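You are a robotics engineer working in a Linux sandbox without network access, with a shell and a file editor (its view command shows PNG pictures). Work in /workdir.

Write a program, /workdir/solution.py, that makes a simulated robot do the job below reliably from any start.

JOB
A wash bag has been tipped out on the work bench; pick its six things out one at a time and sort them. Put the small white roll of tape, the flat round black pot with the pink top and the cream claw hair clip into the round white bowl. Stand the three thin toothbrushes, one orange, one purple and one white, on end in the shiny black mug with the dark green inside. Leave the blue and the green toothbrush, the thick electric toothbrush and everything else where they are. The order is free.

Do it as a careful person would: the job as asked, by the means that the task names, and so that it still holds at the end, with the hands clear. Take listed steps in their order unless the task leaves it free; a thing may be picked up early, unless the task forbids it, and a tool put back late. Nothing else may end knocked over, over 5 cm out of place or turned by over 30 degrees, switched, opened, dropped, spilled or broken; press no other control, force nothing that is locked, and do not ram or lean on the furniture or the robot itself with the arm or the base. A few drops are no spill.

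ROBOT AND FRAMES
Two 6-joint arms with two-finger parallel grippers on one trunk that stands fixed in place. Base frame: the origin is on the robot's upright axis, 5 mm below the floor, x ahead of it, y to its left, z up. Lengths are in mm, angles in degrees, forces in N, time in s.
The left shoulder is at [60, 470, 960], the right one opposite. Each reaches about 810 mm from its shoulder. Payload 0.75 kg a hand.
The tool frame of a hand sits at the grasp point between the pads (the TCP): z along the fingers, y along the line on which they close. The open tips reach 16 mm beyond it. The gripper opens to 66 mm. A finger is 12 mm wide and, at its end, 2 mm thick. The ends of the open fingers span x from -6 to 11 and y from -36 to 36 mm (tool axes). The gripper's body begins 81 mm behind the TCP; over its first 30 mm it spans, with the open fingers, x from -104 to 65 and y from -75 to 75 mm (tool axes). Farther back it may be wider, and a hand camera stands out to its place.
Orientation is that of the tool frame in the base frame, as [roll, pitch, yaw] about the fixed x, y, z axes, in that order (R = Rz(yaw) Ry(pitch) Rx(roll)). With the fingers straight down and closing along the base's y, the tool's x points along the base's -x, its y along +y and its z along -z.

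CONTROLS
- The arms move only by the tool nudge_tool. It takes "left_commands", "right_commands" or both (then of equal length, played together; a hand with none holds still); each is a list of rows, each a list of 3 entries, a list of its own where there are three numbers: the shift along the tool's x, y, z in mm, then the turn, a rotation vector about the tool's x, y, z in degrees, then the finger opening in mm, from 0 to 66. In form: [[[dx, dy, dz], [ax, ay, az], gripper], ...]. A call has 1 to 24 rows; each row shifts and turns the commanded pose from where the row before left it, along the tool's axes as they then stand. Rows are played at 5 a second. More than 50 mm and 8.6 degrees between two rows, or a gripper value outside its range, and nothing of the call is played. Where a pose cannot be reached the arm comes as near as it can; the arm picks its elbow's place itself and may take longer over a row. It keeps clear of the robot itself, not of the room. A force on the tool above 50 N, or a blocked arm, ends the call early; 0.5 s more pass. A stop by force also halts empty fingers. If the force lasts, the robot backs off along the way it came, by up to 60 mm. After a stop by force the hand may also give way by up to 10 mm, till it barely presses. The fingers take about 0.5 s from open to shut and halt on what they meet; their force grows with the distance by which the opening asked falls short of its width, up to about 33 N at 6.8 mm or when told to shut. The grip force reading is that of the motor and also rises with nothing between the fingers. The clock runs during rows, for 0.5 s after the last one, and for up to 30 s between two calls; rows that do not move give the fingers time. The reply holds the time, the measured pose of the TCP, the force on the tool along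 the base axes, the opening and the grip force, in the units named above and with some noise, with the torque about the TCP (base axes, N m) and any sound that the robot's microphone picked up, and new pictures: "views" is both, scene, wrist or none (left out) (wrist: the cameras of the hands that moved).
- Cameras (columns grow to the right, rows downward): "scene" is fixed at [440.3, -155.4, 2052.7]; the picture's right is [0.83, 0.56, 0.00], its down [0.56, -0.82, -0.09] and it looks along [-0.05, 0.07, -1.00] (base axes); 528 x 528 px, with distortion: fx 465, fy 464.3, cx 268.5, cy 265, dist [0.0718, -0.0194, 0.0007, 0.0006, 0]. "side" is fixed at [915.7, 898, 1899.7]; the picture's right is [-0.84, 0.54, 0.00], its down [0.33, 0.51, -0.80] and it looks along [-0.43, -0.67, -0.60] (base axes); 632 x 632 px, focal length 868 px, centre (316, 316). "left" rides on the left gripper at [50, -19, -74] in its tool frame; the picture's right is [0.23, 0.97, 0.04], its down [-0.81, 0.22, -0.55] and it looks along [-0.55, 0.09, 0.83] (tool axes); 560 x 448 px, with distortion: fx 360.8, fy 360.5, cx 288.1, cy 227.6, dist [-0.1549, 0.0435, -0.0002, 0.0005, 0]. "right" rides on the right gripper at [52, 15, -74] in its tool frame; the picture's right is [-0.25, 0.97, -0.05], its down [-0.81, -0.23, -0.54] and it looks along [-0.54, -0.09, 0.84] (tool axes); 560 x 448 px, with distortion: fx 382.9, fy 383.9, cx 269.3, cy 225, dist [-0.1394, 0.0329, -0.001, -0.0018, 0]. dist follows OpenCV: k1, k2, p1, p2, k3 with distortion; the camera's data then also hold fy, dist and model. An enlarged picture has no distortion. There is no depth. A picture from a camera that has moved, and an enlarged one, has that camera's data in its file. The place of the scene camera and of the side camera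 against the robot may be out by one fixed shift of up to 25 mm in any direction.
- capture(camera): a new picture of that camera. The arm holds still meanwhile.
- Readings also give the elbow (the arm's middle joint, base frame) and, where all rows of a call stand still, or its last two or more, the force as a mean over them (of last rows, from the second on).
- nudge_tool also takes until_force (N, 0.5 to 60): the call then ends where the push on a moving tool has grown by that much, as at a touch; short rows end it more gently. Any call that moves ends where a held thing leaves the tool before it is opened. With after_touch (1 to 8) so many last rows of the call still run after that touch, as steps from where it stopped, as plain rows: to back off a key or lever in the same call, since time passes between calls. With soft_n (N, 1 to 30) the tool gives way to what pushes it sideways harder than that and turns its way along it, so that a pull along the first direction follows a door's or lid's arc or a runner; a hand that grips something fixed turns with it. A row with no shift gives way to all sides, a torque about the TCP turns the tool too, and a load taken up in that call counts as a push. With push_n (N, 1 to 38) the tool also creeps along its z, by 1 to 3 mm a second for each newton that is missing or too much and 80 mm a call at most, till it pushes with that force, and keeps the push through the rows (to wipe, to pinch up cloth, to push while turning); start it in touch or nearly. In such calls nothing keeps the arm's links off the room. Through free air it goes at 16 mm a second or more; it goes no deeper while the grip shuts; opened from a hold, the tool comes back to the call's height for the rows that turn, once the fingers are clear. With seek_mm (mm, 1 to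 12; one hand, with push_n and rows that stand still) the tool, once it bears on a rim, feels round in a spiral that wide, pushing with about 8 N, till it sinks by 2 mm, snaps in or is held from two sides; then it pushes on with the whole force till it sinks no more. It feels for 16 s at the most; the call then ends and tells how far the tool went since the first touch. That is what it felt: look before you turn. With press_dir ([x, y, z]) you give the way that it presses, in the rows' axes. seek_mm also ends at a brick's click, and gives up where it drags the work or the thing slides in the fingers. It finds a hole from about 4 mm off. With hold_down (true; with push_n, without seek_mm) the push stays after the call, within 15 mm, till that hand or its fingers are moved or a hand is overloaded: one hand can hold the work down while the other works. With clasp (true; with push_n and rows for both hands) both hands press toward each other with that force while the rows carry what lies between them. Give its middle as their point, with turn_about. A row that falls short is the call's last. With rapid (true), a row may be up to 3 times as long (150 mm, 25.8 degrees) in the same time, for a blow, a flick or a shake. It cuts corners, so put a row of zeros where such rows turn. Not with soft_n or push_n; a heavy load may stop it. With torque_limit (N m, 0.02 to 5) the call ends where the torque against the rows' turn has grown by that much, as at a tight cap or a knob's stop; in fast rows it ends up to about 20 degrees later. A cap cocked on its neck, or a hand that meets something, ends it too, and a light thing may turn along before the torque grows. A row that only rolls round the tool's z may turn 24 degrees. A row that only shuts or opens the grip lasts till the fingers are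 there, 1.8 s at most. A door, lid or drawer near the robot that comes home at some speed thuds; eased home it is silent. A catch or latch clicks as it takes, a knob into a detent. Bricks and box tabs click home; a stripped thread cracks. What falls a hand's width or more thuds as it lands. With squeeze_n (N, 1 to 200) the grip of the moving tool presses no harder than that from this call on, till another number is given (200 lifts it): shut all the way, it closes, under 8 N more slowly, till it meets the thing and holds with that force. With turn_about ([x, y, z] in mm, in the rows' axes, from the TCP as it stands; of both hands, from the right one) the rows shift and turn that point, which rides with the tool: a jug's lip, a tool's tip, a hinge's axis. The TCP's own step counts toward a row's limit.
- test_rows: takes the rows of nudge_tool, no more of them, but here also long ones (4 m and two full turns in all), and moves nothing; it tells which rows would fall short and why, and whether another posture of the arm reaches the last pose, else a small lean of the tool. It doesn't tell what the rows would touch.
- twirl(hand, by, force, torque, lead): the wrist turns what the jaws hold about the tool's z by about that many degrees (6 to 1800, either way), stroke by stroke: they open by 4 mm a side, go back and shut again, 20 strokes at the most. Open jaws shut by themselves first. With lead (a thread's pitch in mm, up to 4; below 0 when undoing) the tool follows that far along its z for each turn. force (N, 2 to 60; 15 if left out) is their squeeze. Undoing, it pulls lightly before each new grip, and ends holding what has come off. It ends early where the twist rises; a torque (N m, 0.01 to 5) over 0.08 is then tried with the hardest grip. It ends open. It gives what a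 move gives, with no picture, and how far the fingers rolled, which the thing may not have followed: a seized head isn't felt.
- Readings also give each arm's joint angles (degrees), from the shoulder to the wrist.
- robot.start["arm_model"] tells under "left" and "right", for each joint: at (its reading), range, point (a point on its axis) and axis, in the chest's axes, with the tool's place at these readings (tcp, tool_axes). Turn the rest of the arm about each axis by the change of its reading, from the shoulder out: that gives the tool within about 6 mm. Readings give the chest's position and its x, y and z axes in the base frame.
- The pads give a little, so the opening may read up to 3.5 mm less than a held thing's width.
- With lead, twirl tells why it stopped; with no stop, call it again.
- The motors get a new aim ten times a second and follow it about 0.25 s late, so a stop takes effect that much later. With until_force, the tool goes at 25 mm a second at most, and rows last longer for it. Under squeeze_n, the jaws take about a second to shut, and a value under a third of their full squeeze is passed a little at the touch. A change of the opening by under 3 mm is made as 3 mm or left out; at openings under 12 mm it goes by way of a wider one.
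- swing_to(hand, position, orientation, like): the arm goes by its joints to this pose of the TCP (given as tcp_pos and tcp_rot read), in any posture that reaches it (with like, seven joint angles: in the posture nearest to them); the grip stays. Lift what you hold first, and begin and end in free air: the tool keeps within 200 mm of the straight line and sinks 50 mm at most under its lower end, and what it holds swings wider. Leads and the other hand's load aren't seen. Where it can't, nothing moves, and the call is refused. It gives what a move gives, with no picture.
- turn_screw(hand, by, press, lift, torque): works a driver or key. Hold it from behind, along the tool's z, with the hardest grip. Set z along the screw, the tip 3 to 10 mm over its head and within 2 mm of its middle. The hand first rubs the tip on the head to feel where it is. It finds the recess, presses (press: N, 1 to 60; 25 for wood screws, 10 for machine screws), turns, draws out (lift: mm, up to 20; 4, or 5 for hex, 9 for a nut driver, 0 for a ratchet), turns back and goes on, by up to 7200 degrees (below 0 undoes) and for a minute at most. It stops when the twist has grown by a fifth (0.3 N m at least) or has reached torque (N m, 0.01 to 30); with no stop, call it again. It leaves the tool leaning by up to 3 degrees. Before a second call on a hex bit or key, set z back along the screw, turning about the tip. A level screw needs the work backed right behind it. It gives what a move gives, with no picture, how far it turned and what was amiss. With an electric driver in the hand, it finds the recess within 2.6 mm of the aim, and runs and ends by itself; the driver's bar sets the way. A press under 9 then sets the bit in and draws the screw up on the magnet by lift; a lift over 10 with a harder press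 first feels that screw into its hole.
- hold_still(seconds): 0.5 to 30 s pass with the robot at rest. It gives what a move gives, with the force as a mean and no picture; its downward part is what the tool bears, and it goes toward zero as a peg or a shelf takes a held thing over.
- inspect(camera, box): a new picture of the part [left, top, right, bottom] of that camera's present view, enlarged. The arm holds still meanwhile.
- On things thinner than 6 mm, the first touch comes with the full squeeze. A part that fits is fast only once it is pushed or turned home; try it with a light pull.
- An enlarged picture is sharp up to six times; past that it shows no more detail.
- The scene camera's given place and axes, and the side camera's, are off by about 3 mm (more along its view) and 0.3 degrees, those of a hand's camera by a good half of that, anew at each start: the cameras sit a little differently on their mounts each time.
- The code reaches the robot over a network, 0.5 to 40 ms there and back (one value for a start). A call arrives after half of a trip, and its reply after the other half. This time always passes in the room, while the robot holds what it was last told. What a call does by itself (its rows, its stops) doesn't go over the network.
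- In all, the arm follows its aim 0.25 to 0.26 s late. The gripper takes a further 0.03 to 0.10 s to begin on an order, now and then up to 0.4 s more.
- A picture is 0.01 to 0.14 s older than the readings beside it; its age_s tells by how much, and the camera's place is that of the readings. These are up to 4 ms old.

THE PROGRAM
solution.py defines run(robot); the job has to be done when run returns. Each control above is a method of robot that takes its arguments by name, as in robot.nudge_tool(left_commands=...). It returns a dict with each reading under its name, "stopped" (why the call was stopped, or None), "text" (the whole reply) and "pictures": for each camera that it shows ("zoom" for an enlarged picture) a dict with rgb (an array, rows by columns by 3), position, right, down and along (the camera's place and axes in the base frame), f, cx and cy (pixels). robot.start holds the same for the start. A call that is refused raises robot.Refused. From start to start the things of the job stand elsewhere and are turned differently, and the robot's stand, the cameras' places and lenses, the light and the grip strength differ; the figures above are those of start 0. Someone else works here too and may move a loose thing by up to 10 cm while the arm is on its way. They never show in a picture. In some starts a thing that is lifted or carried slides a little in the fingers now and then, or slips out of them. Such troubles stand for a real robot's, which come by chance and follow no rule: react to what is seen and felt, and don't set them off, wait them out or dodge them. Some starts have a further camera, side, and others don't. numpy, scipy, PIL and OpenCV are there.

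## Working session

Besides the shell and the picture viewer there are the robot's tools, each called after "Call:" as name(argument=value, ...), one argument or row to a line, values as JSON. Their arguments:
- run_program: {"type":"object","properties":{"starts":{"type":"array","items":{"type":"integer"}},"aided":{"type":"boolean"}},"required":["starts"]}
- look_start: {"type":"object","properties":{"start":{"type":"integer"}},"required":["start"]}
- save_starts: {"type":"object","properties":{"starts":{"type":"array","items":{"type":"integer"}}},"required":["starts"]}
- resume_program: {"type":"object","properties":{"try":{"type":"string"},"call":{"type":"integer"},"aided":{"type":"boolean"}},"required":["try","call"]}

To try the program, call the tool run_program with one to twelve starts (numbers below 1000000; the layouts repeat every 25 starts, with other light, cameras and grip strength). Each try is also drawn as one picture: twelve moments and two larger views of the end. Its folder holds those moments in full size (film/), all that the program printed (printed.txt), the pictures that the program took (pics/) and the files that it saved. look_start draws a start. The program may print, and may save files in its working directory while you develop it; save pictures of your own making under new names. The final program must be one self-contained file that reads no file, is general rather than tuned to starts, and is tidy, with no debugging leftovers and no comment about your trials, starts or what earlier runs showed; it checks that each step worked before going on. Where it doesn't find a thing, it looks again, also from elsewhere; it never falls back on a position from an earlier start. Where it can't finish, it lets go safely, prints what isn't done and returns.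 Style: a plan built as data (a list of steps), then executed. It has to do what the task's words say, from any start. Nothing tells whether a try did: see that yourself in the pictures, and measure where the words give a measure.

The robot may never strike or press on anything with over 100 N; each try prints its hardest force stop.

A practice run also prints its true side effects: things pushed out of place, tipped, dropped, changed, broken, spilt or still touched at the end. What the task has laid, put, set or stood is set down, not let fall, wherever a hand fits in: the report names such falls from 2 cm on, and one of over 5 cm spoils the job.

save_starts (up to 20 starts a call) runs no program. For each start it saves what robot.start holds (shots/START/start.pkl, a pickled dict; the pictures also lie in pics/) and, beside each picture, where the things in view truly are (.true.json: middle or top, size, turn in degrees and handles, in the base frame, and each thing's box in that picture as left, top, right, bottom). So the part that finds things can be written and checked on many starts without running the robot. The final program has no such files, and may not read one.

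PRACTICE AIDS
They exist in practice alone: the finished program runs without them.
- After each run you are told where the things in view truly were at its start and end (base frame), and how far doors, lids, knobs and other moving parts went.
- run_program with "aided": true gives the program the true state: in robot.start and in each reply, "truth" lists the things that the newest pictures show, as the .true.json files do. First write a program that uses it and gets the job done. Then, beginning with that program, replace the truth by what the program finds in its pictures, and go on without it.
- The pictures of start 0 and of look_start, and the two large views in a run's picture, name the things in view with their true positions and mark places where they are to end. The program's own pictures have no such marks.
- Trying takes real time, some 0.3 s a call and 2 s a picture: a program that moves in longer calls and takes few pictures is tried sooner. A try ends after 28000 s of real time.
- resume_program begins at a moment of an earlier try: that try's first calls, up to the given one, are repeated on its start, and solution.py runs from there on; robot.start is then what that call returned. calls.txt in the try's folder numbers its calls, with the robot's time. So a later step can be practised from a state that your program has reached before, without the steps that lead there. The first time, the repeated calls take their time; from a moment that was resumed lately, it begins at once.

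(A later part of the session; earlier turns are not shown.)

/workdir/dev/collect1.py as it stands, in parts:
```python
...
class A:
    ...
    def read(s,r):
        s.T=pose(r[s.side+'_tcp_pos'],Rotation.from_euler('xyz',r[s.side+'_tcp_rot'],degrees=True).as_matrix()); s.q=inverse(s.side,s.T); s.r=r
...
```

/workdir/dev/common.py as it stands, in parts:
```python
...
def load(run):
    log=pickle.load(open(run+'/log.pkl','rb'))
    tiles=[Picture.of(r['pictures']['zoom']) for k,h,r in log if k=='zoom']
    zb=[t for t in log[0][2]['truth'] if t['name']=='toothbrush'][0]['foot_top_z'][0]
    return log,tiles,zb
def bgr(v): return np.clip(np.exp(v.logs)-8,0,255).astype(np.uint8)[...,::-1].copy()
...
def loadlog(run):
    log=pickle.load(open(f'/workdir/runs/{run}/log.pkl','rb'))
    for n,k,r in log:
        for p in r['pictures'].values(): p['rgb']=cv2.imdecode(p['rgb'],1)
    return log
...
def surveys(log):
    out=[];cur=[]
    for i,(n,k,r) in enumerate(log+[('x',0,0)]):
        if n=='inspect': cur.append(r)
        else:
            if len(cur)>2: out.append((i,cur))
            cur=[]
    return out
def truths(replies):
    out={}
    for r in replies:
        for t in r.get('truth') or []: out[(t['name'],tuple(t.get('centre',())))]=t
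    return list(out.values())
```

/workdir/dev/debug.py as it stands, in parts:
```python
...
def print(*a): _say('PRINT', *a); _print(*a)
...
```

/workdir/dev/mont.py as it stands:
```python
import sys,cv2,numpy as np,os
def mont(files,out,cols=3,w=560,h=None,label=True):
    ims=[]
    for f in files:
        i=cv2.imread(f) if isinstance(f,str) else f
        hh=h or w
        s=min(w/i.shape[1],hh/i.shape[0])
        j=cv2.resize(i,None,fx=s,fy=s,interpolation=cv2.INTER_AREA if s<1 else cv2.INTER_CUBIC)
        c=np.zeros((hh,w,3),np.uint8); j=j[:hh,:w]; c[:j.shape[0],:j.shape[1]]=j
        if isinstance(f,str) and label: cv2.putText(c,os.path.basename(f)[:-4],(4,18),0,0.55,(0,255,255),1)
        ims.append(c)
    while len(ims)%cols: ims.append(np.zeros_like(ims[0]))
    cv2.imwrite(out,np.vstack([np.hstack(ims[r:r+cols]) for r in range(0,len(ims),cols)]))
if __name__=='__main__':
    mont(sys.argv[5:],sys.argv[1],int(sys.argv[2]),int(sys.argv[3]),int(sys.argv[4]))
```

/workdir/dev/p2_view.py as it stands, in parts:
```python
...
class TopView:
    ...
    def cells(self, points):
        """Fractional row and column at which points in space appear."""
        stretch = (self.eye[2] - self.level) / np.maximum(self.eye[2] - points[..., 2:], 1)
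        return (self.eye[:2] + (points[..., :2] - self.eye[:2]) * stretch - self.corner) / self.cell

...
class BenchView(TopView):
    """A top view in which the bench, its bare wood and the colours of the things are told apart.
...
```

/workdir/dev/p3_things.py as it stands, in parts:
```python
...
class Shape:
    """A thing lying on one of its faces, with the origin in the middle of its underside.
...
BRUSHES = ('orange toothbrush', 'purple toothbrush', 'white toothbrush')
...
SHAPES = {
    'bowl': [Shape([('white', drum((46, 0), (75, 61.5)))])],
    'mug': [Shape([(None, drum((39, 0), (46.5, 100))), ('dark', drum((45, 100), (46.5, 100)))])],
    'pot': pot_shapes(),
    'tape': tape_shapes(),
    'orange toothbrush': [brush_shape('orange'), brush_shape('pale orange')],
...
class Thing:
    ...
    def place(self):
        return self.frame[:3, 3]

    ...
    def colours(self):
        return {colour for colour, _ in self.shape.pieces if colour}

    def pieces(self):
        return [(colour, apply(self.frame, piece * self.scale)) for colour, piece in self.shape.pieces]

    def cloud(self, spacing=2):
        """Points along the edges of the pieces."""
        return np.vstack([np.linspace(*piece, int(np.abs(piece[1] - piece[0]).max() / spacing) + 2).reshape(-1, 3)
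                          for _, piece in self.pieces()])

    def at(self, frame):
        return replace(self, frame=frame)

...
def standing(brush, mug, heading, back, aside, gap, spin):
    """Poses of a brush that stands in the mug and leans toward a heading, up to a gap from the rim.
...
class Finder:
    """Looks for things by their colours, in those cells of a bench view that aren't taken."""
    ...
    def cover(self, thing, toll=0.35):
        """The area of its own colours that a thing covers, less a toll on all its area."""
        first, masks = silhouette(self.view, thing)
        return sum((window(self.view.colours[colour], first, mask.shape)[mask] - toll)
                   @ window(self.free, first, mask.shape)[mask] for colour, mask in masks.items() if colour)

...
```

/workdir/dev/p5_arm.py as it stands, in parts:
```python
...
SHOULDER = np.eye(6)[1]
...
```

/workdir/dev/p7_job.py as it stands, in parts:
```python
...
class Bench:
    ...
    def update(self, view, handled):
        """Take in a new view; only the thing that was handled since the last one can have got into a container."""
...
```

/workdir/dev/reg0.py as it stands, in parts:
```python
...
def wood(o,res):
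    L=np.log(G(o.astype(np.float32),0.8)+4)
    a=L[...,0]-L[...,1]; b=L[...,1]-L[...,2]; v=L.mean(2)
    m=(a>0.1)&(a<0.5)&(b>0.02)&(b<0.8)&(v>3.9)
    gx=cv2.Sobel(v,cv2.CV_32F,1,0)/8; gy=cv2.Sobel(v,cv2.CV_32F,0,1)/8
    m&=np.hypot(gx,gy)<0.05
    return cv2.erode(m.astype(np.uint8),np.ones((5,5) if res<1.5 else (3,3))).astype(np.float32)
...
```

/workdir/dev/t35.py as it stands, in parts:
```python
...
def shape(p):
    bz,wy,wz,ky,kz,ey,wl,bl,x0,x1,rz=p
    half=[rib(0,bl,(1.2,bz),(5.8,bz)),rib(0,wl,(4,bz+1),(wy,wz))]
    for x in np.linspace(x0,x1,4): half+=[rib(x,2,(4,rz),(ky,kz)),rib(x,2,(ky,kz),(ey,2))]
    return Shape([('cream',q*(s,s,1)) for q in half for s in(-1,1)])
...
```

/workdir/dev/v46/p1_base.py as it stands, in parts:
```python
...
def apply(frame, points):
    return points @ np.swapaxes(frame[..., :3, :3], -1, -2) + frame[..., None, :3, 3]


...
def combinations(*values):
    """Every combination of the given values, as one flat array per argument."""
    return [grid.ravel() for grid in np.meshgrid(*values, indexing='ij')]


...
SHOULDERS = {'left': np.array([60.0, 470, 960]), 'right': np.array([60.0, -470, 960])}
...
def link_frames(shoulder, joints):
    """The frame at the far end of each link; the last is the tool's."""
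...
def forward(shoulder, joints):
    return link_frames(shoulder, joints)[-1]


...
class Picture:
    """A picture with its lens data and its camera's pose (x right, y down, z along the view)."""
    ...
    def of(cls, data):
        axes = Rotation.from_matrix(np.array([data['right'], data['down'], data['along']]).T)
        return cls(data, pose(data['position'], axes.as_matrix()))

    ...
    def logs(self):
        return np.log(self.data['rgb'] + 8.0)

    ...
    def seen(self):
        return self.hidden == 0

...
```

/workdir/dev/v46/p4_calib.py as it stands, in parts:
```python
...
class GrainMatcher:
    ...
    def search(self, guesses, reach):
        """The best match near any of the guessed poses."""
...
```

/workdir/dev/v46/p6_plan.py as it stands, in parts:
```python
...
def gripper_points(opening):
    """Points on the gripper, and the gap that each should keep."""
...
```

```bash
cd /workdir && cat dev/t20.py; cat dev/debug.py; ls runs/*/log.pkl | tr '\n' ' '; cat dev/p2_view.py | sed -n 1,146p
```

```text
# replay Bench over the surveys of logged runs; container errors against truth (relative to first survey)
exec(open('/workdir/dev/common.py').read())
TN={'bowl':'washing bowl','mug':'tooth mug'}
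for pat in sys.argv[1:]:
  for d in sorted(glob.glob(f'/workdir/runs/{pat}*/log.pkl')):
    run=d.split('/')[-2]; log=loadlog(run); txt=open(d[:-7]+'debug.txt').read()
    level=float(re.search(r'level ([\d.]+)',txt).group(1)); moves=[(int(a),b) for a,b in re.findall(r'\[(\d+) \d+s\] MOVE (.*?) (?:left|right)',txt)]
    b=None; off={}; out=[]
    for i,rs in surveys(log):
        tiles=[Picture.of(r['pictures']['zoom']) for r in rs]
        if b is None: b=Bench(BenchView(tiles,level))
        else: b.update(BenchView(tiles,level,b.view.bench),([None]+[m for c,m in moves if c<i-len(rs)])[-1])
        s=''
        for n in TN:
            T=[t for t in truths(rs) if t['name']==TN[n]]
            if n not in b.loose: s+='NO'+n
            elif T:
                e=(b.loose[n].place-T[0]['centre'])[:2]; s+='%.0f/'%np.linalg.norm(e-off.setdefault(n,e))
        out.append(s+''.join(n[0].upper() if n=='purple toothbrush' else n[0] for n in b.stored)+''.join('?'+n[:2] for n in SHAPES if n not in b.loose and n not in b.stored))
    print(run[-7:],' '.join(out),flush=True)


# ---- DEBUG (dev builds only)
import pickle as _pk, time as _tm, traceback as _tb
np.set_printoptions(suppress=True, precision=1, linewidth=220)
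_LOG = []; _TXT = []; _CLK = [0, 0]
def _say(*a): _TXT.append('[%d %.0fs] ' % (_CLK[1], _CLK[0]) + ' '.join(str(x) for x in a))
def _wrap(owner, name, after):
    get = (lambda: owner[name]) if isinstance(owner, dict) else (lambda: getattr(owner, name))
    try: f = get()
    except (KeyError, AttributeError): return
    def g(*a, **k):
        t = _tm.process_time(); r = f(*a, **k)
        try: after(r, _tm.process_time() - t, *a, **k)
        except Exception: _say('hook failed', name, _tb.format_exc()[-300:])
        return r
    owner.__setitem__(name, g) if isinstance(owner, dict) else setattr(owner, name, g)
def _slim(r):
    r = dict(r)
    r['pictures'] = {k: {**p, 'rgb': cv2.imencode('.png', np.ascontiguousarray(p['rgb']))[1]} for k, p in (r.get('pictures') or {}).items()}
    return r
class _Spy:
    def __init__(s, robot): s._r = robot; s.start = robot.start; s.Refused = robot.Refused; _LOG.append(('start', {}, _slim(robot.start)))
    def __getattr__(s, name):
        def f(**k):
            r = getattr(s._r, name)(**k); _CLK[0] = r.get('clock', _CLK[0]); _CLK[1] += 1
            _LOG.append((name, k, _slim(r)))
            if r.get('stopped'): _say('STOPPED', r['stopped'])
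            for l in r['text'].splitlines():
                if 'sound' in l.lower() or 'heard' in l.lower(): _say('SOUND', l[:200])
            return r
        return f
def _yaw(t): return round(float(np.degrees(np.arctan2(t.frame[1, 0], t.frame[0, 0]))))
_G = globals()
_wrap(Arm, 'sight', lambda r, t, s, m, j, **k: _say('sight', s.side, r, '%.2f' % m[0], difference(m[1] @ np.linalg.inv(s.mount), s.tool_at(j)) * np.r_[1, 1, 1, [57.3] * 3]))
_wrap(Job, 'get_bearings', lambda r, t, s: _say('bearings %.1fs level %.1f' % (t, s.bench.view.level), [(len(a.sightings), a.errors) for a in s.arms]))
def _tdump(x): return (x.name, [sh is x.shape for sh in SHAPES[x.name]].index(True), x.frame, x.scale)
def _upd(r, t, s, *a):
    _say('view %.1fs' % t, ' '.join('%s%s%s%s/%d' % (x.name[:4], '*' * (x.name in s.stored), '~' * _tdump(x)[1], (x.place - s.view.level * Z).round().astype(int).tolist(), _yaw(x)) for x in s.things()).replace(', ', ','))
    _LOG[-1][2]['things'] = [_tdump(x) for x in s.things()]; _LOG[-1][2]['level'] = s.view.level
_wrap(Bench, 'update', _upd)
_wrap(_G, 'new_area', lambda r, t, v, c: _say('  new_area', c[0].name, r))
_wrap(_G, 'choose_move', lambda m, t, th, *a: m and _say('MOVE', th.name, m.arm.side, 'final' if m.container else 'relay', 'cost %.1f %.1fs' % (m.cost, t), 'grasp', (m.grasp @ pose(PAD))[:3, 3], m.grasp[:3, 2].round(2).tolist(), 'open %.0f' % m.opening, 'q', m.arm.joints_for(th.frame @ m.approach).round(), m.arm.joints_for(m.goal @ m.grasp).round(), 'goal', m.goal[:3, 3].round()))
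_wrap(Arm, 'creep', lambda r, t, s, tool, above=0, tolerance=0, point=PAD, **k: _say('  creep', round(above), 'miss', s.miss(tool, point) + above * Z, 'turn', np.degrees(difference(tool, s.tool)[3:])))
_wrap(Arm, 'set_grip', lambda r, t, s, o, **k: _say('  grip', round(o), '->', s.opening))
_wrap(Edges, 'snapped', lambda r, t, s, th, *a: _say('  snapped', th.name, r.place - th.place, '%.2f vis %.2f' % s.support(r), 'was %.2f' % s.support(th)[0]))
_JOB = []
_wrap(Job, '__init__', lambda r, t, s, *a: _JOB.append(s))
def _snap(r, t, s):
    l = _JOB[0].carrying
    _LOG[-1][2]['state'] = dict(side=s.side, tool=s.tool, mount=s.mount, load=l and (_tdump(l.thing), l.grasp))
_wrap(Arm, 'snapshot', _snap)
_PEEK = False
def _peek(r, t, s, w, *a, **k):
    if _PEEK and _JOB[0].carrying and len(w) == 3: s.snapshot()
_wrap(Arm, 'follow', _peek)
_wrap(Arm, 'set_grip', lambda r, t, s, o, **k: _PEEK and k and s.snapshot())
_print = print
def print(*a): _say('PRINT', *a); _print(*a)
_run = run
def run(robot):
    try: _run(_Spy(robot))
    except Exception: _say(_tb.format_exc()); raise
    finally:
        import resource; _say('cpu %.0f' % _tm.process_time(), 'rss', resource.getrusage(0).ru_maxrss // 1024)
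        open('debug.txt', 'w').write('\n'.join(_TXT) + '\n'); _pk.dump(_LOG, open('log.pkl', 'wb'))
_wrap(BenchView, 'bare', lambda r, t, s, p: len(p) == 48 and r > 0 and _say('  bare %.2f' % r))
runs/003_start0/log.pkl runs/005_start0/log.pkl runs/006_start1/log.pkl runs/006_start13/log.pkl runs/006_start16/log.pkl runs/006_start2/log.pkl runs/006_start20/log.pkl runs/006_start24/log.pkl runs/006_start36/log.pkl runs/006_start6/log.pkl runs/007_start13/log.pkl runs/007_start6/log.pkl runs/008_start0/log.pkl runs/008_start1/log.pkl runs/008_start2/log.pkl runs/008_start3/log.pkl runs/008_start4/log.pkl runs/008_start5/log.pkl runs/008_start7/log.pkl runs/008_start8/log.pkl runs/009_start14/log.pkl runs/009_start18/log.pkl runs/009_start5/log.pkl runs/009_start7/log.pkl runs/010_start11/log.pkl runs/010_start12/log.pkl runs/010_start15/log.pkl runs/010_start16/log.pkl runs/010_start17/log.pkl runs/010_start19/log.pkl runs/010_start20/log.pkl runs/010_start21/log.pkl runs/010_start22/log.pkl runs/010_start23/log.pkl runs/010_start9/log.pkl runs/012_start0/log.pkl runs/012_start10/log.pkl runs/012_start12/log.pkl runs/012_start16/log.pkl runs/012_start20/log.pkl runs/012_start21/log.pkl runs/012_start3/log.pkl runs/012_start9/log.pkl runs/013_start101/log.pkl runs/013_start102/log.pkl runs/013_start104/log.pkl runs/013_start105/log.pkl runs/013_start106/log.pkl runs/013_start108/log.pkl runs/013_start113/log.pkl runs/013_start124/log.pkl runs/014_start207/log.pkl runs/014_start211/log.pkl runs/014_start214/log.pkl runs/014_start215/log.pkl runs/014_start217/log.pkl runs/014_start218/log.pkl runs/014_start219/log.pkl runs/014_start222/log.pkl runs/016_start101/log.pkl runs/016_start104/log.pkl runs/016_start12/log.pkl runs/016_start16/log.pkl runs/016_start207/log.pkl runs/016_start214/log.pkl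 runs/016_start218/log.pkl runs/016_start223/log.pkl runs/017_start101/log.pkl runs/017_start16/log.pkl runs/017_start214/log.pkl runs/017_start218/log.pkl runs/017_start219/log.pkl runs/017_start223/log.pkl runs/018_start300/log.pkl runs/018_start305/log.pkl runs/018_start309/log.pkl runs/018_start312/log.pkl runs/018_start316/log.pkl runs/018_start318/log.pkl runs/018_start321/log.pkl runs/018_start323/log.pkl runs/023_start1012/log.pkl runs/023_start1019/log.pkl runs/023_start1020/log.pkl runs/023_start1026/log.pkl runs/023_start1037/log.pkl runs/023_start31/log.pkl runs/023_start34/log.pkl runs/023_start402/log.pkl runs/024_start1000/log.pkl runs/024_start1002/log.pkl runs/024_start1005/log.pkl runs/024_start1023/log.pkl runs/024_start1026/log.pkl runs/024_start34/log.pkl runs/025_start1008/log.pkl runs/025_start1026/log.pkl runs/026_start1008/log.pkl runs/026_start1026/log.pkl runs/028_start509/log.pkl runs/029_start104/log.pkl runs/029_start207/log.pkl runs/029_start218/log.pkl runs/029_start509/log.pkl runs/030_start1016/log.pkl runs/030_start1017/log.pkl runs/030_start1018/log.pkl runs/030_start1021/log.pkl runs/030_start1022/log.pkl runs/030_start1024/log.pkl runs/030_start223/log.pkl runs/030_start509/log.pkl runs/032_start618/log.pkl runs/032_start621/log.pkl runs/038_start12/log.pkl runs/038_start31/log.pkl runs/038_start618/log.pkl runs/038_start621/log.pkl 

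def blur(image, sigma):
    """Gaussian blur; wide ones are done on a shrunken copy."""
    image = np.asarray(image, np.float32)
    shrink = int(sigma // 3)
    if shrink < 2:
        return cv2.GaussianBlur(image, (0, 0), sigma)
    small = cv2.resize(image, None, fx=1 / shrink, fy=1 / shrink, interpolation=cv2.INTER_AREA)
    return cv2.resize(cv2.GaussianBlur(small, (0, 0), sigma / shrink), image.shape[1::-1])


def local_mean(image, mask, sigma):
    """Blur that takes in the masked cells only; it fades to zero far from them."""
    weight = mask.astype(np.float32).reshape(mask.shape + (1,) * (image.ndim - 2))
    return blur(image * weight, sigma) / np.maximum(blur(mask, sigma).reshape(weight.shape), 0.02)


def round_kernel(radius):
    return cv2.getStructuringElement(cv2.MORPH_ELLIPSE, (2 * radius + 1,) * 2)


def ridges(layer, radius):
    """By how much those parts of a layer that are narrower than a disc stand above their surroundings."""
    return cv2.morphologyEx(layer, cv2.MORPH_TOPHAT, round_kernel(radius))


def shrunk(mask, cells):
    return cv2.erode(mask.astype(np.uint8), round_kernel(cells)) > 0


def grown(mask, cells):
    return ~shrunk(~mask, cells)


def paint(canvas, corners, value):
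    """Fill the convex hull of some (row, column) points."""
    hull = cv2.convexHull(np.round(corners.reshape(-1, 2)[:, ::-1].clip(-2000, 3000) * 16).astype(np.int32))
    cv2.fillConvexPoly(canvas, hull, value, shift=4)


class TopView:
    """Pictures from one eye laid flat on the bench top: rows run along x, columns along y."""

    def __init__(self, pictures, level, area, cell=1.0):
        self.eye, self.level, self.cell = pictures[0].eye, level, cell
        self.corner = np.array(area[0], float)
        x, y = np.meshgrid(*(np.arange(low, high, cell) for low, high in zip(*area)), indexing='ij')
        self.points = np.stack([x, y, np.full(x.shape, level)], axis=-1)
        self.logs = np.zeros(self.points.shape, np.float32)
        self.seen = np.zeros(x.shape, bool)
        for picture in pictures:
            colours, seen = picture.colours_at(self.points)
            logs = np.log(colours.astype(np.float32) + 8)
            shared = seen & self.seen
            if shared.sum() > 100:
                logs += np.median((self.logs - logs)[shared], axis=0)
            np.copyto(self.logs, logs, where=seen[..., None])
            self.seen |= seen

    def cells(self, points):
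        """Fractional row and column at which points in space appear."""
        stretch = (self.eye[2] - self.level) / np.maximum(self.eye[2] - points[..., 2:], 1)
        return (self.eye[:2] + (points[..., :2] - self.eye[:2]) * stretch - self.corner) / self.cell

    def point(self, cell, height):
        """The point at a height above the bench that appears at a cell."""
        flat = self.corner + np.asarray(cell) * self.cell
        return np.r_[flat + (self.eye[:2] - flat) * height / (self.eye[2] - self.level), self.level + height]

    def sample(self, layer, points):
        """A layer's values where the points appear; zero outside the view."""
        return map_coordinates(layer, np.moveaxis(self.cells(points), -1, 0), np.float32, order=1)

    def grain(self, wood, size=1):
        """The wood's pattern at a scale of some cells, with the light and the contrast evened out."""
        light = self.logs.mean(axis=-1)
        band = (local_mean(light, wood, 0.9 * size) - local_mean(light, wood, 3.5 * size)) * wood
        return band / np.sqrt(local_mean(band ** 2, wood, 10 * size) + 0.004 ** 2)


class BenchView(TopView):
    """A top view in which the bench, its bare wood and the colours of the things are told apart.

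    Colours are taken relative to the wood nearby, which cancels the light's tint and strength.
    """

    def __init__(self, pictures, level, bench=None):
        super().__init__(pictures, level, WORK_AREA)
        logs = local_mean(self.logs, self.seen, 0.7)
        rough = blur(np.abs(logs - local_mean(logs, self.seen, 2)).max(axis=-1) * self.seen, 1.5)
        tone = logs @ np.array([[1, -1, 0], [0, 1, -1], [1 / 3] * 3], np.float32).T
        likely = self.seen & (self.points[..., 0] > EDGE_RANGE[1]) & (np.abs(self.points[..., 1]) < 500)
        smooth = self.seen & (rough < 0.015 + 2.5 * np.median(rough[likely]))
        tone -= np.median(tone[likely][::7], axis=0)
        self.bench = self.beyond_edge(ramp(self.unlike_wood(tone), 2.0, 1.0)) if bench is None else bench
        for tolerance, reach in ((1.4, 60), (1.0, 25)):
            wood = smooth & self.bench & (self.unlike_wood(tone) < tolerance)
            tone -= local_mean(tone, shrunk(wood, 2), reach)
        self.wood = smooth & self.bench & (self.unlike_wood(tone) < 1.2)
        red, yellow, light = np.moveaxis(tone, -1, 0)
        warmth, hue = 0.55 * red + 0.83 * yellow, 0.83 * red - 0.55 * yellow
        self.colours = {
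            'white': ramp(warmth, -0.08, -0.24) * ramp(warmth, -0.85, -0.65) * ramp(np.abs(hue), 0.3, 0.18)
            * ramp(light, -0.3, 0.0),
            'bristle': ramp(red, -0.05, -0.17) * ramp(yellow, -0.05, -0.2),
            'cream': ramp(red, -0.02, -0.11) * ramp(yellow, 0.15, 0.0) * ramp(warmth, -0.6, -0.4)
            * ramp(light, -0.3, 0.0),
            'orange': ramp(red, 0.03, 0.14) * ramp(yellow, 0.08, 0.28) * ramp(light, -0.9, -0.6),
            'purple': ramp(yellow, -0.15, -0.5) * ramp(hue, 0.1, 0.3) * ramp(red, 0.6, 0.4),
            'pink': ramp(red, 0.35, 0.7) * ramp(yellow, -0.15, -0.4),
            'yellow': ramp(yellow, 0.1, 0.25) * ramp(red, -0.35, -0.2),
            'dark': ramp(light, -0.4, -0.9) * ramp(warmth, 0.1, -0.05) * ramp(np.abs(yellow + 0.2), 0.6, 0.4),
            'hollow': ramp(ridges(-light, 14), 0.06, 0.2) * ramp(red, -0.5, -0.35),
        }
        self.colours['pale orange'] = np.maximum(self.colours['orange'], self.sheen(tone))
        handles = np.maximum(self.colours['orange'], self.colours['purple'])
        self.ground = np.maximum((self.unlike_wood(tone) < 1.5) | ~self.bench, handles)
        self.grains = {cell: self.grain(self.wood, cell) for cell in (1, 2)}

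    @staticmethod
    def unlike_wood(tone):
        """About one at the limit of what grain and shadows do to the wood's tone."""
        spread = np.array([[0.5, 0.87, 0], [0.87, -0.5, 0], [0, 0, 1]]) / [[0.14], [0.065], [0.75]]
        return np.linalg.norm(tone @ spread.T.astype(np.float32), axis=-1)

    @staticmethod
    def sheen(tone):
        """Strips with the wood's hue but more red light than on either side: orange plastic in a lamp's glare."""
        red, yellow, light = np.moveaxis(tone, -1, 0)
        red_light = light + (2 * red + yellow) / 3
        return ramp(ridges(red_light, 10), 0.05, 0.12) * ramp(red_light, 0.0, 0.06) * ramp(yellow, -0.18, -0.08)

    def bare(self, points):
        """The share of some points that appear on bare wood."""
        return self.sample(self.wood.astype(np.float32), points).mean()

    def beyond_edge(self, woody):
        """The cells beyond the straight line that best parts the floor from the wood."""
        woody, inner = blur(woody, 3), shrunk(self.seen, 8)
        step = np.gradient(woody, axis=0) * inner
        offset, slope = combinations(np.arange(*EDGE_RANGE, 2), np.arange(-0.35, 0.35, 0.005))
        y = np.arange(-600, 600, 20)
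        lines = np.stack(np.broadcast_arrays(offset[:, None] + slope[:, None] * y, y, self.level), axis=-1)
        best = self.sample(step, lines).sum(axis=1).argmax()
        return self.points[..., 0] > offset[best] + slope[best] * self.points[..., 1]
```

```bash
cd /workdir && cat > dev/t67.py <<'EOF'
# cache of mug crops with brushes inside + truth -> /tmp/inmug.pkl
exec(open('/workdir/dev/common.py').read())
out=[]
def th(d): return Thing(d[0],SHAPES[d[0]][min(d[1],len(SHAPES[d[0]])-1)],d[2],d[3])
for d in sorted(sum([glob.glob(f'/workdir/runs/{p}*/log.pkl') for p in sys.argv[2:]],[])):
    run=d.split('/')[-2]; log=loadlog(run); bench=None
    for i,rs in surveys(log):
        r=rs[-1]
        if 'things' not in r: continue
        things={x[0]:th(x) for x in r['things']}; lv=r['level']
        inm=[t for n,t in things.items() if n in BRUSHES and t.place[2]>lv+40]
        T=truths(rs); tm=[t for t in T if t['name']=='tooth mug']
        if not inm or 'mug' not in things or not tm: continue
        tb=[t for t in T if t['name']=='toothbrush' and t['centre'][2]>tm[0]['centre'][2]]
        v=BenchView([Picture.of(r['pictures']['zoom']) for r in rs],lv,bench); bench=v.bench
        c=v.cells(things['mug'].place+120*Z).astype(int); lo=np.maximum(c-130,0); s=np.s_[lo[0]:c[0]+130,lo[1]:c[1]+130]
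        out.append(dict(run=run,i=i,things=r['things'],mug=tm[0],tb=tb,view=dict(eye=v.eye,level=lv,cell=1.0,corner=v.corner+lo,logs=v.logs[s].astype(np.float16),seen=v.seen[s].copy(),bench=v.bench[s].copy(),wood=v.wood[s].copy(),colours={k:v.colours[k][s].astype(np.float16) for k in ('orange','purple','white','bristle','pale orange','dark')})))
    print(run,len(out),flush=True)
pickle.dump(out,open(sys.argv[1],'wb'))
print(out[-1]['tb'],out[-1]['mug'])
EOF
(OMP_NUM_THREADS=1 python3 dev/t67.py /tmp/inmug1.pkl 018 023 024 > /tmp/a.txt 2>&1 &  OMP_NUM_THREADS=1 python3 dev/t67.py /tmp/inmug2.pkl 013 014 030 032 > /tmp/b.txt 2>&1; wait); tail -n 2 /tmp/a.txt /tmp/b.txt
```

```text
==> /tmp/a.txt <==
024_start34 88
[{'name': 'toothbrush', 'centre': [383.0, -451.0, 1004.0], 'size': [193.0, 15.0, 16.0], 'yaw': 163.0, 'tilt': 86, 'foot_top_z': [908.0, 1100.0]}, {'name': 'toothbrush', 'centre': [444.0, -445.0, 993.0], 'size': [193.0, 15.0, 16.0], 'yaw': 23.0, 'tilt': 58, 'foot_top_z': [908.0, 1077.0]}, {'name': 'toothbrush', 'centre': [438.0, -428.0, 991.0], 'size': [193.0, 15.0, 16.0], 'yaw': 17.0, 'tilt': 54, 'foot_top_z': [908.0, 1074.0]}] {'name': 'tooth mug', 'centre': [420.0, -441.0, 957.0], 'size': [98.0, 98.0, 105.0], 'yaw': 44.0, 'tilt': 0, 'foot_top_z': [905.0, 1010.0]}

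==> /tmp/b.txt <==
032_start621 106
[{'name': 'toothbrush', 'centre': [549.0, -295.0, 983.0], 'size': [190.0, 14.0, 15.0], 'yaw': 50.0, 'tilt': 62, 'foot_top_z': [897.0, 1069.0]}, {'name': 'toothbrush', 'centre': [509.0, -272.0, 977.0], 'size': [190.0, 14.0, 15.0], 'yaw': 90.0, 'tilt': 125, 'foot_top_z': [894.0, 1059.0]}, {'name': 'toothbrush', 'centre': [534.0, -273.0, 979.0], 'size': [190.0, 14.0, 15.0], 'yaw': 100.0, 'tilt': 89, 'foot_top_z': [896.0, 1063.0]}] {'name': 'tooth mug', 'centre': [521.0, -297.0, 946.0], 'size': [97.0, 97.0, 103.0], 'yaw': 80.0, 'tilt': 0, 'foot_top_z': [894.0, 997.0]}
```

```bash
cd /workdir && cat > dev/inmug.py <<'EOF'
exec(open('/workdir/dev/common.py').read())
D=pickle.load(open('/tmp/inmug1.pkl','rb'))+pickle.load(open('/tmp/inmug2.pkl','rb'))
def th(d): return Thing(d[0],SHAPES[d[0]][min(d[1],len(SHAPES[d[0]])-1)],d[2],d[3])
def mkview(d):
    v=BenchView.__new__(BenchView); v.__dict__.update(d); v.logs=v.logs.astype(np.float32); v.colours={k:c.astype(np.float32) for k,c in v.colours.items()}; return v
def trueends(e,mug):
    out=[]
    for t in e['tb']:
        L=t['size'][0]; h=2*(t['centre'][2]-t['foot_top_z'][0])-4.5; lean=np.arccos(min(h/L,1)); y=np.radians(t['yaw'])
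        d=np.array([np.sin(lean)*np.cos(y),np.sin(lean)*np.sin(y),np.cos(lean)])
        c=np.array(t['centre'])-np.r_[e['mug']['centre'][:2],e['mug']['foot_top_z'][0]]+mug.place
        out.append(np.array([c-d*L/2,c+d*L/2]))
    return out
def ends(b): return apply(b.frame,np.array([[-b.radius,0,4.5],[b.radius,0,7]]))
def cases():
    for e in D:
        things={x[0]:th(x) for x in e['things']}; v=mkview(e['view']); mug=things['mug']
        inm=[t for n,t in things.items() if n in BRUSHES and t.place[2]>v.level+40]
        if len(inm)==len(e['tb']): yield e,v,mug,inm,things
def err(e,mug,inm):
    import itertools
    T=trueends(e,mug)
    return min(([np.linalg.norm((ends(b)[1]-T[k][1])[:2]) for b,k in zip(inm,p)] for p in itertools.permutations(range(len(T)))),key=sum)
def draw(e,v,mug,inm):
    im=cv2.resize(bgr(v),None,fx=1.25,fy=1.25)
    for T in trueends(e,mug): cv2.line(im,*[tuple((v.cells(p)[::-1]*1.25).astype(int).tolist()) for p in T],(0,255,0),1)
    for b in inm: cv2.line(im,*[tuple((v.cells(p)[::-1]*1.25).astype(int).tolist()) for p in ends(b)],(0,0,255),1)
    out=np.zeros((325,325,3),np.uint8); out[:im.shape[0],:im.shape[1]]=im; return out
def sheet(ims,f='/tmp/m.png',c=4):
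    ims=ims+[ims[0]*0]*(-len(ims)%c); cv2.imwrite(f,np.vstack([np.hstack(ims[i:i+c]) for i in range(0,len(ims),c)]))
EOF
cat > dev/t68.py <<'EOF'
exec(open('/workdir/dev/inmug.py').read())
R=[]
for e,v,mug,inm,things in cases():
    if len(inm)<3: R.append((max(err(e,mug,inm)),len(inm),e['run'],draw(e,v,mug,inm)))
for n in (1,2): print(n,np.percentile([r[0] for r in R if r[1]==n],[25,50,75,90,95,100]),sum(r[1]==n for r in R))
R.sort(key=lambda r:-r[0]); print([(round(r[0]),r[2]) for r in R[:24:2]]); sheet([r[3] for r in R[:24:2]])
EOF
OMP_NUM_THREADS=1 python3 dev/t68.py
```

```text
1 [ 3.8  5.9  7.8  9.5 13.3 17.5] 66
2 [ 5.5  7.1  9.4 13.3 15.9 46.3] 79
[(46, '023_start34'), (25, '018_start316'), (17, '023_start1019'), (15, '023_start1019'), (14, '030_start1018'), (14, '018_start309'), (13, '013_start108'), (12, '032_start621'), (12, '030_start1018'), (11, '013_start124'), (10, '030_start1017'), (10, '023_start1037')]
```

View /tmp/m.png

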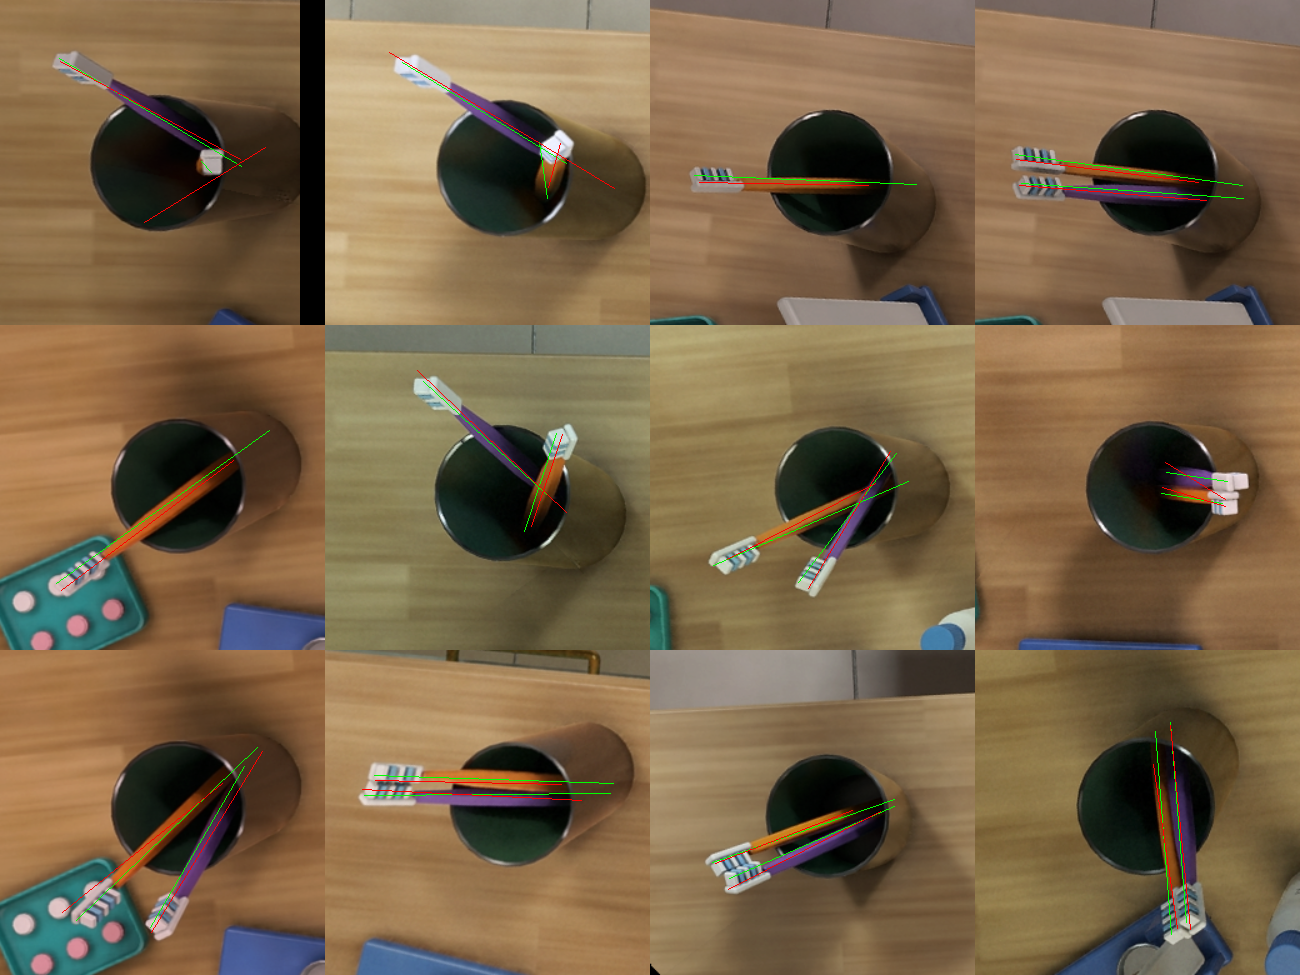

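```bash
cd /workdir; mkdir -p dev/v47 && cp dev/p[0-9]_*.py dev/v47/ && cat > dev/t69.py <<'EOF'
# gaps of past moves: body at pose, body in the shoulder arc, forearm; against mug + brushes in it
exec(open('/workdir/dev/inmug.py').read())
from scipy.spatial import cKDTree
P=gripper_points(25)[0]; P=P[P[:,2]<-56]
F=np.transpose(combinations([28],(-25,0,25),range(-300,1,15)))
R=[]
for e,v,mug,inm,things in cases():
    txt=open(f"/workdir/runs/{e['run']}/debug.txt").read()
    m=re.search(r'\[%d \d+s\] MOVE (.*?) (left|right) (\w+) cost ([\d.]+).* q \[(.*?)\] \[(.*?)\]'%(e['i']-1),txt)
    if not m: continue
    errs=[np.array(x.split(','),float) for x in re.findall(r'array\(\[(.*?)\]\)',re.search('bearings.*',txt).group(0))][m[2]=='right']
    K=cKDTree(np.vstack([mug.cloud()]+[np.linspace(*T,60) for T in trueends(e,mug)]))
    for kind,q in (('pick',m[5]),(m[3],m[6])):
        q=np.array(q.split(),float)+errs[:6]; S=SHOULDERS[m[2]]+errs[6:]
        g=[K.query(apply(forward(S,q-a*SHOULDER),P))[0].min()-6 for a in range(0,25)]
        R.append((e['run'],e['i'],kind,float(m[4]),round(g[0]),round(min(g)),round(K.query(apply(link_frames(S,q)[2],F))[0].min()-6)))
print(len(R))
for k in (5,6): print(sorted(R,key=lambda r:r[k])[:12])
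for kind in ('pick','final','relay'): print(kind,np.percentile([r[5] for r in R if r[2]==kind],[0,5,10,25,50]))
r=np.array([np.linalg.norm((T[0]-mug.place)[:2])/mug.radius for e,v,mug,inm,things in cases() for T in trueends(e,mug) if len(inm)<3]); print('foot r',np.percentile(r,[0,2,5,10,25,50,75,95,100])*100)
EOF
OMP_NUM_THREADS=1 python3 dev/t69.py; cat dev/t43.py; cat dev/st.py
```

```text
288
[('018_start321', 145, 'final', 4.1, 13, 10, 133), ('030_start1022', 199, 'final', 1.9, 10, 10, 127), ('030_start509', 177, 'final', 10.3, 12, 11, 132), ('018_start323', 239, 'final', 6.8, 12, 12, 123), ('014_start207', 216, 'final', 3.0, 12, 12, 109), ('024_start34', 183, 'final', 6.1, 16, 13, 123), ('018_start316', 214, 'final', 4.2, 16, 14, 129), ('023_start31', 207, 'final', 1.4, 14, 14, 121), ('024_start34', 156, 'final', 4.7, 14, 14, 139), ('013_start102', 184, 'final', 4.2, 15, 14, 131), ('032_start621', 143, 'final', 4.4, 17, 14, 147), ('032_start621', 164, 'final', 4.5, 17, 14, 147)]
[('030_start223', 220, 'pick', 2.4, 35, 32, 10), ('018_start323', 198, 'pick', 2.5, 33, 28, 12), ('024_start1023', 193, 'pick', 2.5, 36, 32, 12), ('032_start621', 194, 'pick', 9.7, 47, 47, 24), ('030_start223', 273, 'pick', 5.8, 54, 51, 28), ('018_start321', 174, 'pick', 10.1, 55, 55, 29), ('018_start323', 228, 'relay', 9.6, 43, 40, 32), ('030_start1021', 219, 'pick', 9.9, 53, 53, 33), ('030_start1021', 219, 'relay', 9.9, 43, 42, 33), ('018_start323', 228, 'pick', 9.6, 60, 36, 43), ('018_start321', 174, 'relay', 10.1, 50, 50, 45), ('030_start1016', 250, 'relay', 7.7, 103, 76, 46)]
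pick [ 19.   36.   50.   88.  136.5]
final [10.  12.9 14.  21.2 31. ]
relay [ 28.   34.5  41.   73.8 104. ]
foot r [17.3 29.  36.  43.1 65.9 69.2 72.5 74.8 77.3]
# t43.py variant : ideal whole-plan simulation on all layouts
exec(open('/workdir/dev/t42.py').read().split("if __name__")[0])
var=sys.argv[1]
if 'b' in var: exec(open('/workdir/dev/p6_plan.py').read().replace('opening, 1.0)','opening, 1.8)'))
plan=[PLAN[i] for i in ((1,0,2,3,4,5) if 'p' in var else range(6))]
def crowd(ter,tool,o):
    P,G=gripper_points(o); f=P[:,2]>=-55
    return [ter.crowding(tool[None],P[p],G[p])[0] for p in (f,~f)]
n=0; t0=time.process_time()
for L in sorted(ST):
    arms,v,T,cl=setup(L); out=[]
    if 'm' in var:
        rng=np.random.default_rng(L+100*int(sys.argv[2]))
        for c in CONTAINERS: T[c]=moved(T[c],Terrain(v,cl,[t for k,t in T.items() if k!=c]),v,rng) or T[c]
    for st in plan:
        for i in range(4):
            ter=Terrain(v,cl,[t for k,t in T.items() if k!=st.thing]); m=choose_move(T[st.thing],T[st.container],arms,ter,[]); n+=1
            if not m: out.append(st.thing[:4]+' NONE'); break
            a,b=crowd(ter,m.thing.frame@m.approach,m.opening),crowd(ter,m.goal@m.grasp,m.opening)
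            if max(b)>.7 or max(a)>.85 or i>1: out.append('%s%s%d %.0f pick%.1f/%.1f put%.1f/%.1f'%(st.thing[:4],'F' if m.container else 'R',i,m.cost,*a,*b))
            T[st.thing]=m.thing.at(m.goal)
            if m.container: break
    if out: print(L,' | '.join(out),flush=True)
print(var,'moves',n,'cpu/move %.1f'%((time.process_time()-t0)/n))
# state(run,call) -> arms, view, things, clutter of a logged survey
exec(open('/workdir/dev/common.py').read())
def mk(d): return Thing(d[0],SHAPES[d[0]][d[1]],d[2],d[3])
_C={}
def state(run,c):
    if run not in _C: _C.clear(); _C[run]=loadlog(run)
    log=_C[run]; txt=open(f'/workdir/runs/{run}/debug.txt').read()
    class R: start=log[0][2]
    arms=[Arm(R,s) for s in SHOULDERS]
    for a,e in zip(arms,re.findall(r'array\(\[([^]]*)\]',[l for l in txt.splitlines() if 'bearings' in l][0])): a.errors=np.array(e.split(','),float)
    i,rs=[s for s in surveys(log) if s[0]<=c+1][-1]; r=[r for n,k,r in log[i-1:] if 'things' in r][0]
    v=BenchView([Picture.of(r['pictures']['zoom']) for r in rs],r['level']); T={x[0]:mk(x) for x in r['things']}
    return arms,v,T,clutter_heights(v,clutter_cells(v,list(T.values())))
```

```bash
cd /workdir && cat > dev/t70.py <<'EOF'
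exec(open('/workdir/dev/inmug.py').read())
def in_mug(self, brush, mug, toll, pen, drop, dh, da):
    heading, out, askew = combinations(range(0, 360, dh), (0.7, 0.35), np.radians(range(-60, 61, da)))
    frames = standing(brush, mug, heading, *(out * mug.radius * [np.cos(askew), np.sin(askew)]), gap=0, spin=0)
    upper = replace(brush, shape=Shape(brush.shape.pieces[drop:]))
    sc=np.array([self.cover(upper.at(f), toll) for f in frames])
    return [brush.at(frames[np.argmax(sc+p*out/.35)]) for p in pen]
C=[c for c in cases() if len(c[3])<3][int(sys.argv[1])::2]
PEN=(0,20,50,100)
for args in ((0.15,PEN,0,8,15),(0.15,PEN,1,8,15),(0.3,PEN,1,8,15),(0.3,PEN,1,6,12)):
    E=[]; t0=time.process_time()
    for e,v,mug,inm,things in C:
        F=Finder(v,np.zeros(v.seen.shape,bool)); fits=[in_mug(F,b,mug,*args) for b in inm]
        E.append([max(err(e,mug,[f[k] for f in fits])) for k in range(len(PEN))])
    print(args,'%.2fs'%((time.process_time()-t0)/len(C))); print(np.percentile(E,[50,75,90,95,98,100],axis=0).T,flush=True)
EOF
(OMP_NUM_THREADS=1 python3 dev/t70.py 0 > /tmp/a.txt 2>&1 &  OMP_NUM_THREADS=1 python3 dev/t70.py 1 > /tmp/b.txt 2>&1; wait); paste /tmp/a.txt /tmp/b.txt
```

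```text
(0.15, (0, 20, 50, 100), 0, 8, 15) 0.27s	(0.15, (0, 20, 50, 100), 0, 8, 15) 0.27s
[[  5.6   7.   11.9  18.6  23.2 110.1]	[[  5.7   7.1  13.   20.1  23.2 110.1]
 [  5.8   7.   11.9  18.6  23.2 110.1]	 [  5.8   7.4  13.   20.1  23.2 110.1]
 [  5.8   7.1  10.8  21.9  23.2 110.1]	 [  5.9   8.3  13.   21.9  23.2 110.1]
 [  5.8   8.   11.9  22.   26.5 120.4]]	 [  5.8   7.6  13.9  22.   26.6 120.4]]
(0.15, (0, 20, 50, 100), 1, 8, 15) 0.22s	(0.15, (0, 20, 50, 100), 1, 8, 15) 0.21s
[[  5.6   7.7   9.8  18.6  23.2 110.1]	[[  5.4   8.   10.7  20.1  23.2 110.1]
 [  5.8   8.    9.8  18.6  23.2 110.1]	 [  5.5   8.1  10.7  20.1  23.2 110.1]
 [  6.3   8.3  10.1  21.9  23.2 110.1]	 [  5.7   8.4  12.   21.9  23.2 110.1]
 [  6.3   8.6  10.7  22.   26.5 120.4]]	 [  5.8   8.5  12.   22.   26.6 120.4]]
(0.3, (0, 20, 50, 100), 1, 8, 15) 0.22s	(0.3, (0, 20, 50, 100), 1, 8, 15) 0.21s
[[ 5.6  7.4  9.3 13.7 22.3 23.9]	[[ 5.5  7.3 10.1 13.9 22.3 23.9]
 [ 5.8  7.6  9.3 13.7 22.3 23.9]	 [ 5.7  7.7 10.7 17.  22.3 23.9]
 [ 6.2  7.6  9.3 15.4 22.3 23.9]	 [ 5.7  7.7 10.7 19.1 22.3 23.9]
 [ 6.3  8.  10.7 16.6 23.2 28.5]]	 [ 6.1  8.6 12.1 19.1 23.2 28.5]]
(0.3, (0, 20, 50, 100), 1, 6, 12) 0.35s	(0.3, (0, 20, 50, 100), 1, 6, 12) 0.34s
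[[ 5.4  6.9  8.5 11.2 19.7 23.9]	[[ 5.2  7.1  8.7 14.1 19.9 23.9]
 [ 5.4  6.9  8.5 11.2 19.7 29. ]	 [ 5.4  7.6  9.3 15.  20.  29. ]
 [ 5.4  7.6  8.7 11.2 22.6 29. ]	 [ 5.4  7.8  9.3 15.1 22.7 29. ]
 [ 5.4  7.6  8.9 12.5 24.4 29. ]]	 [ 5.5  8.  10.  15.1 24.5 29. ]]
```

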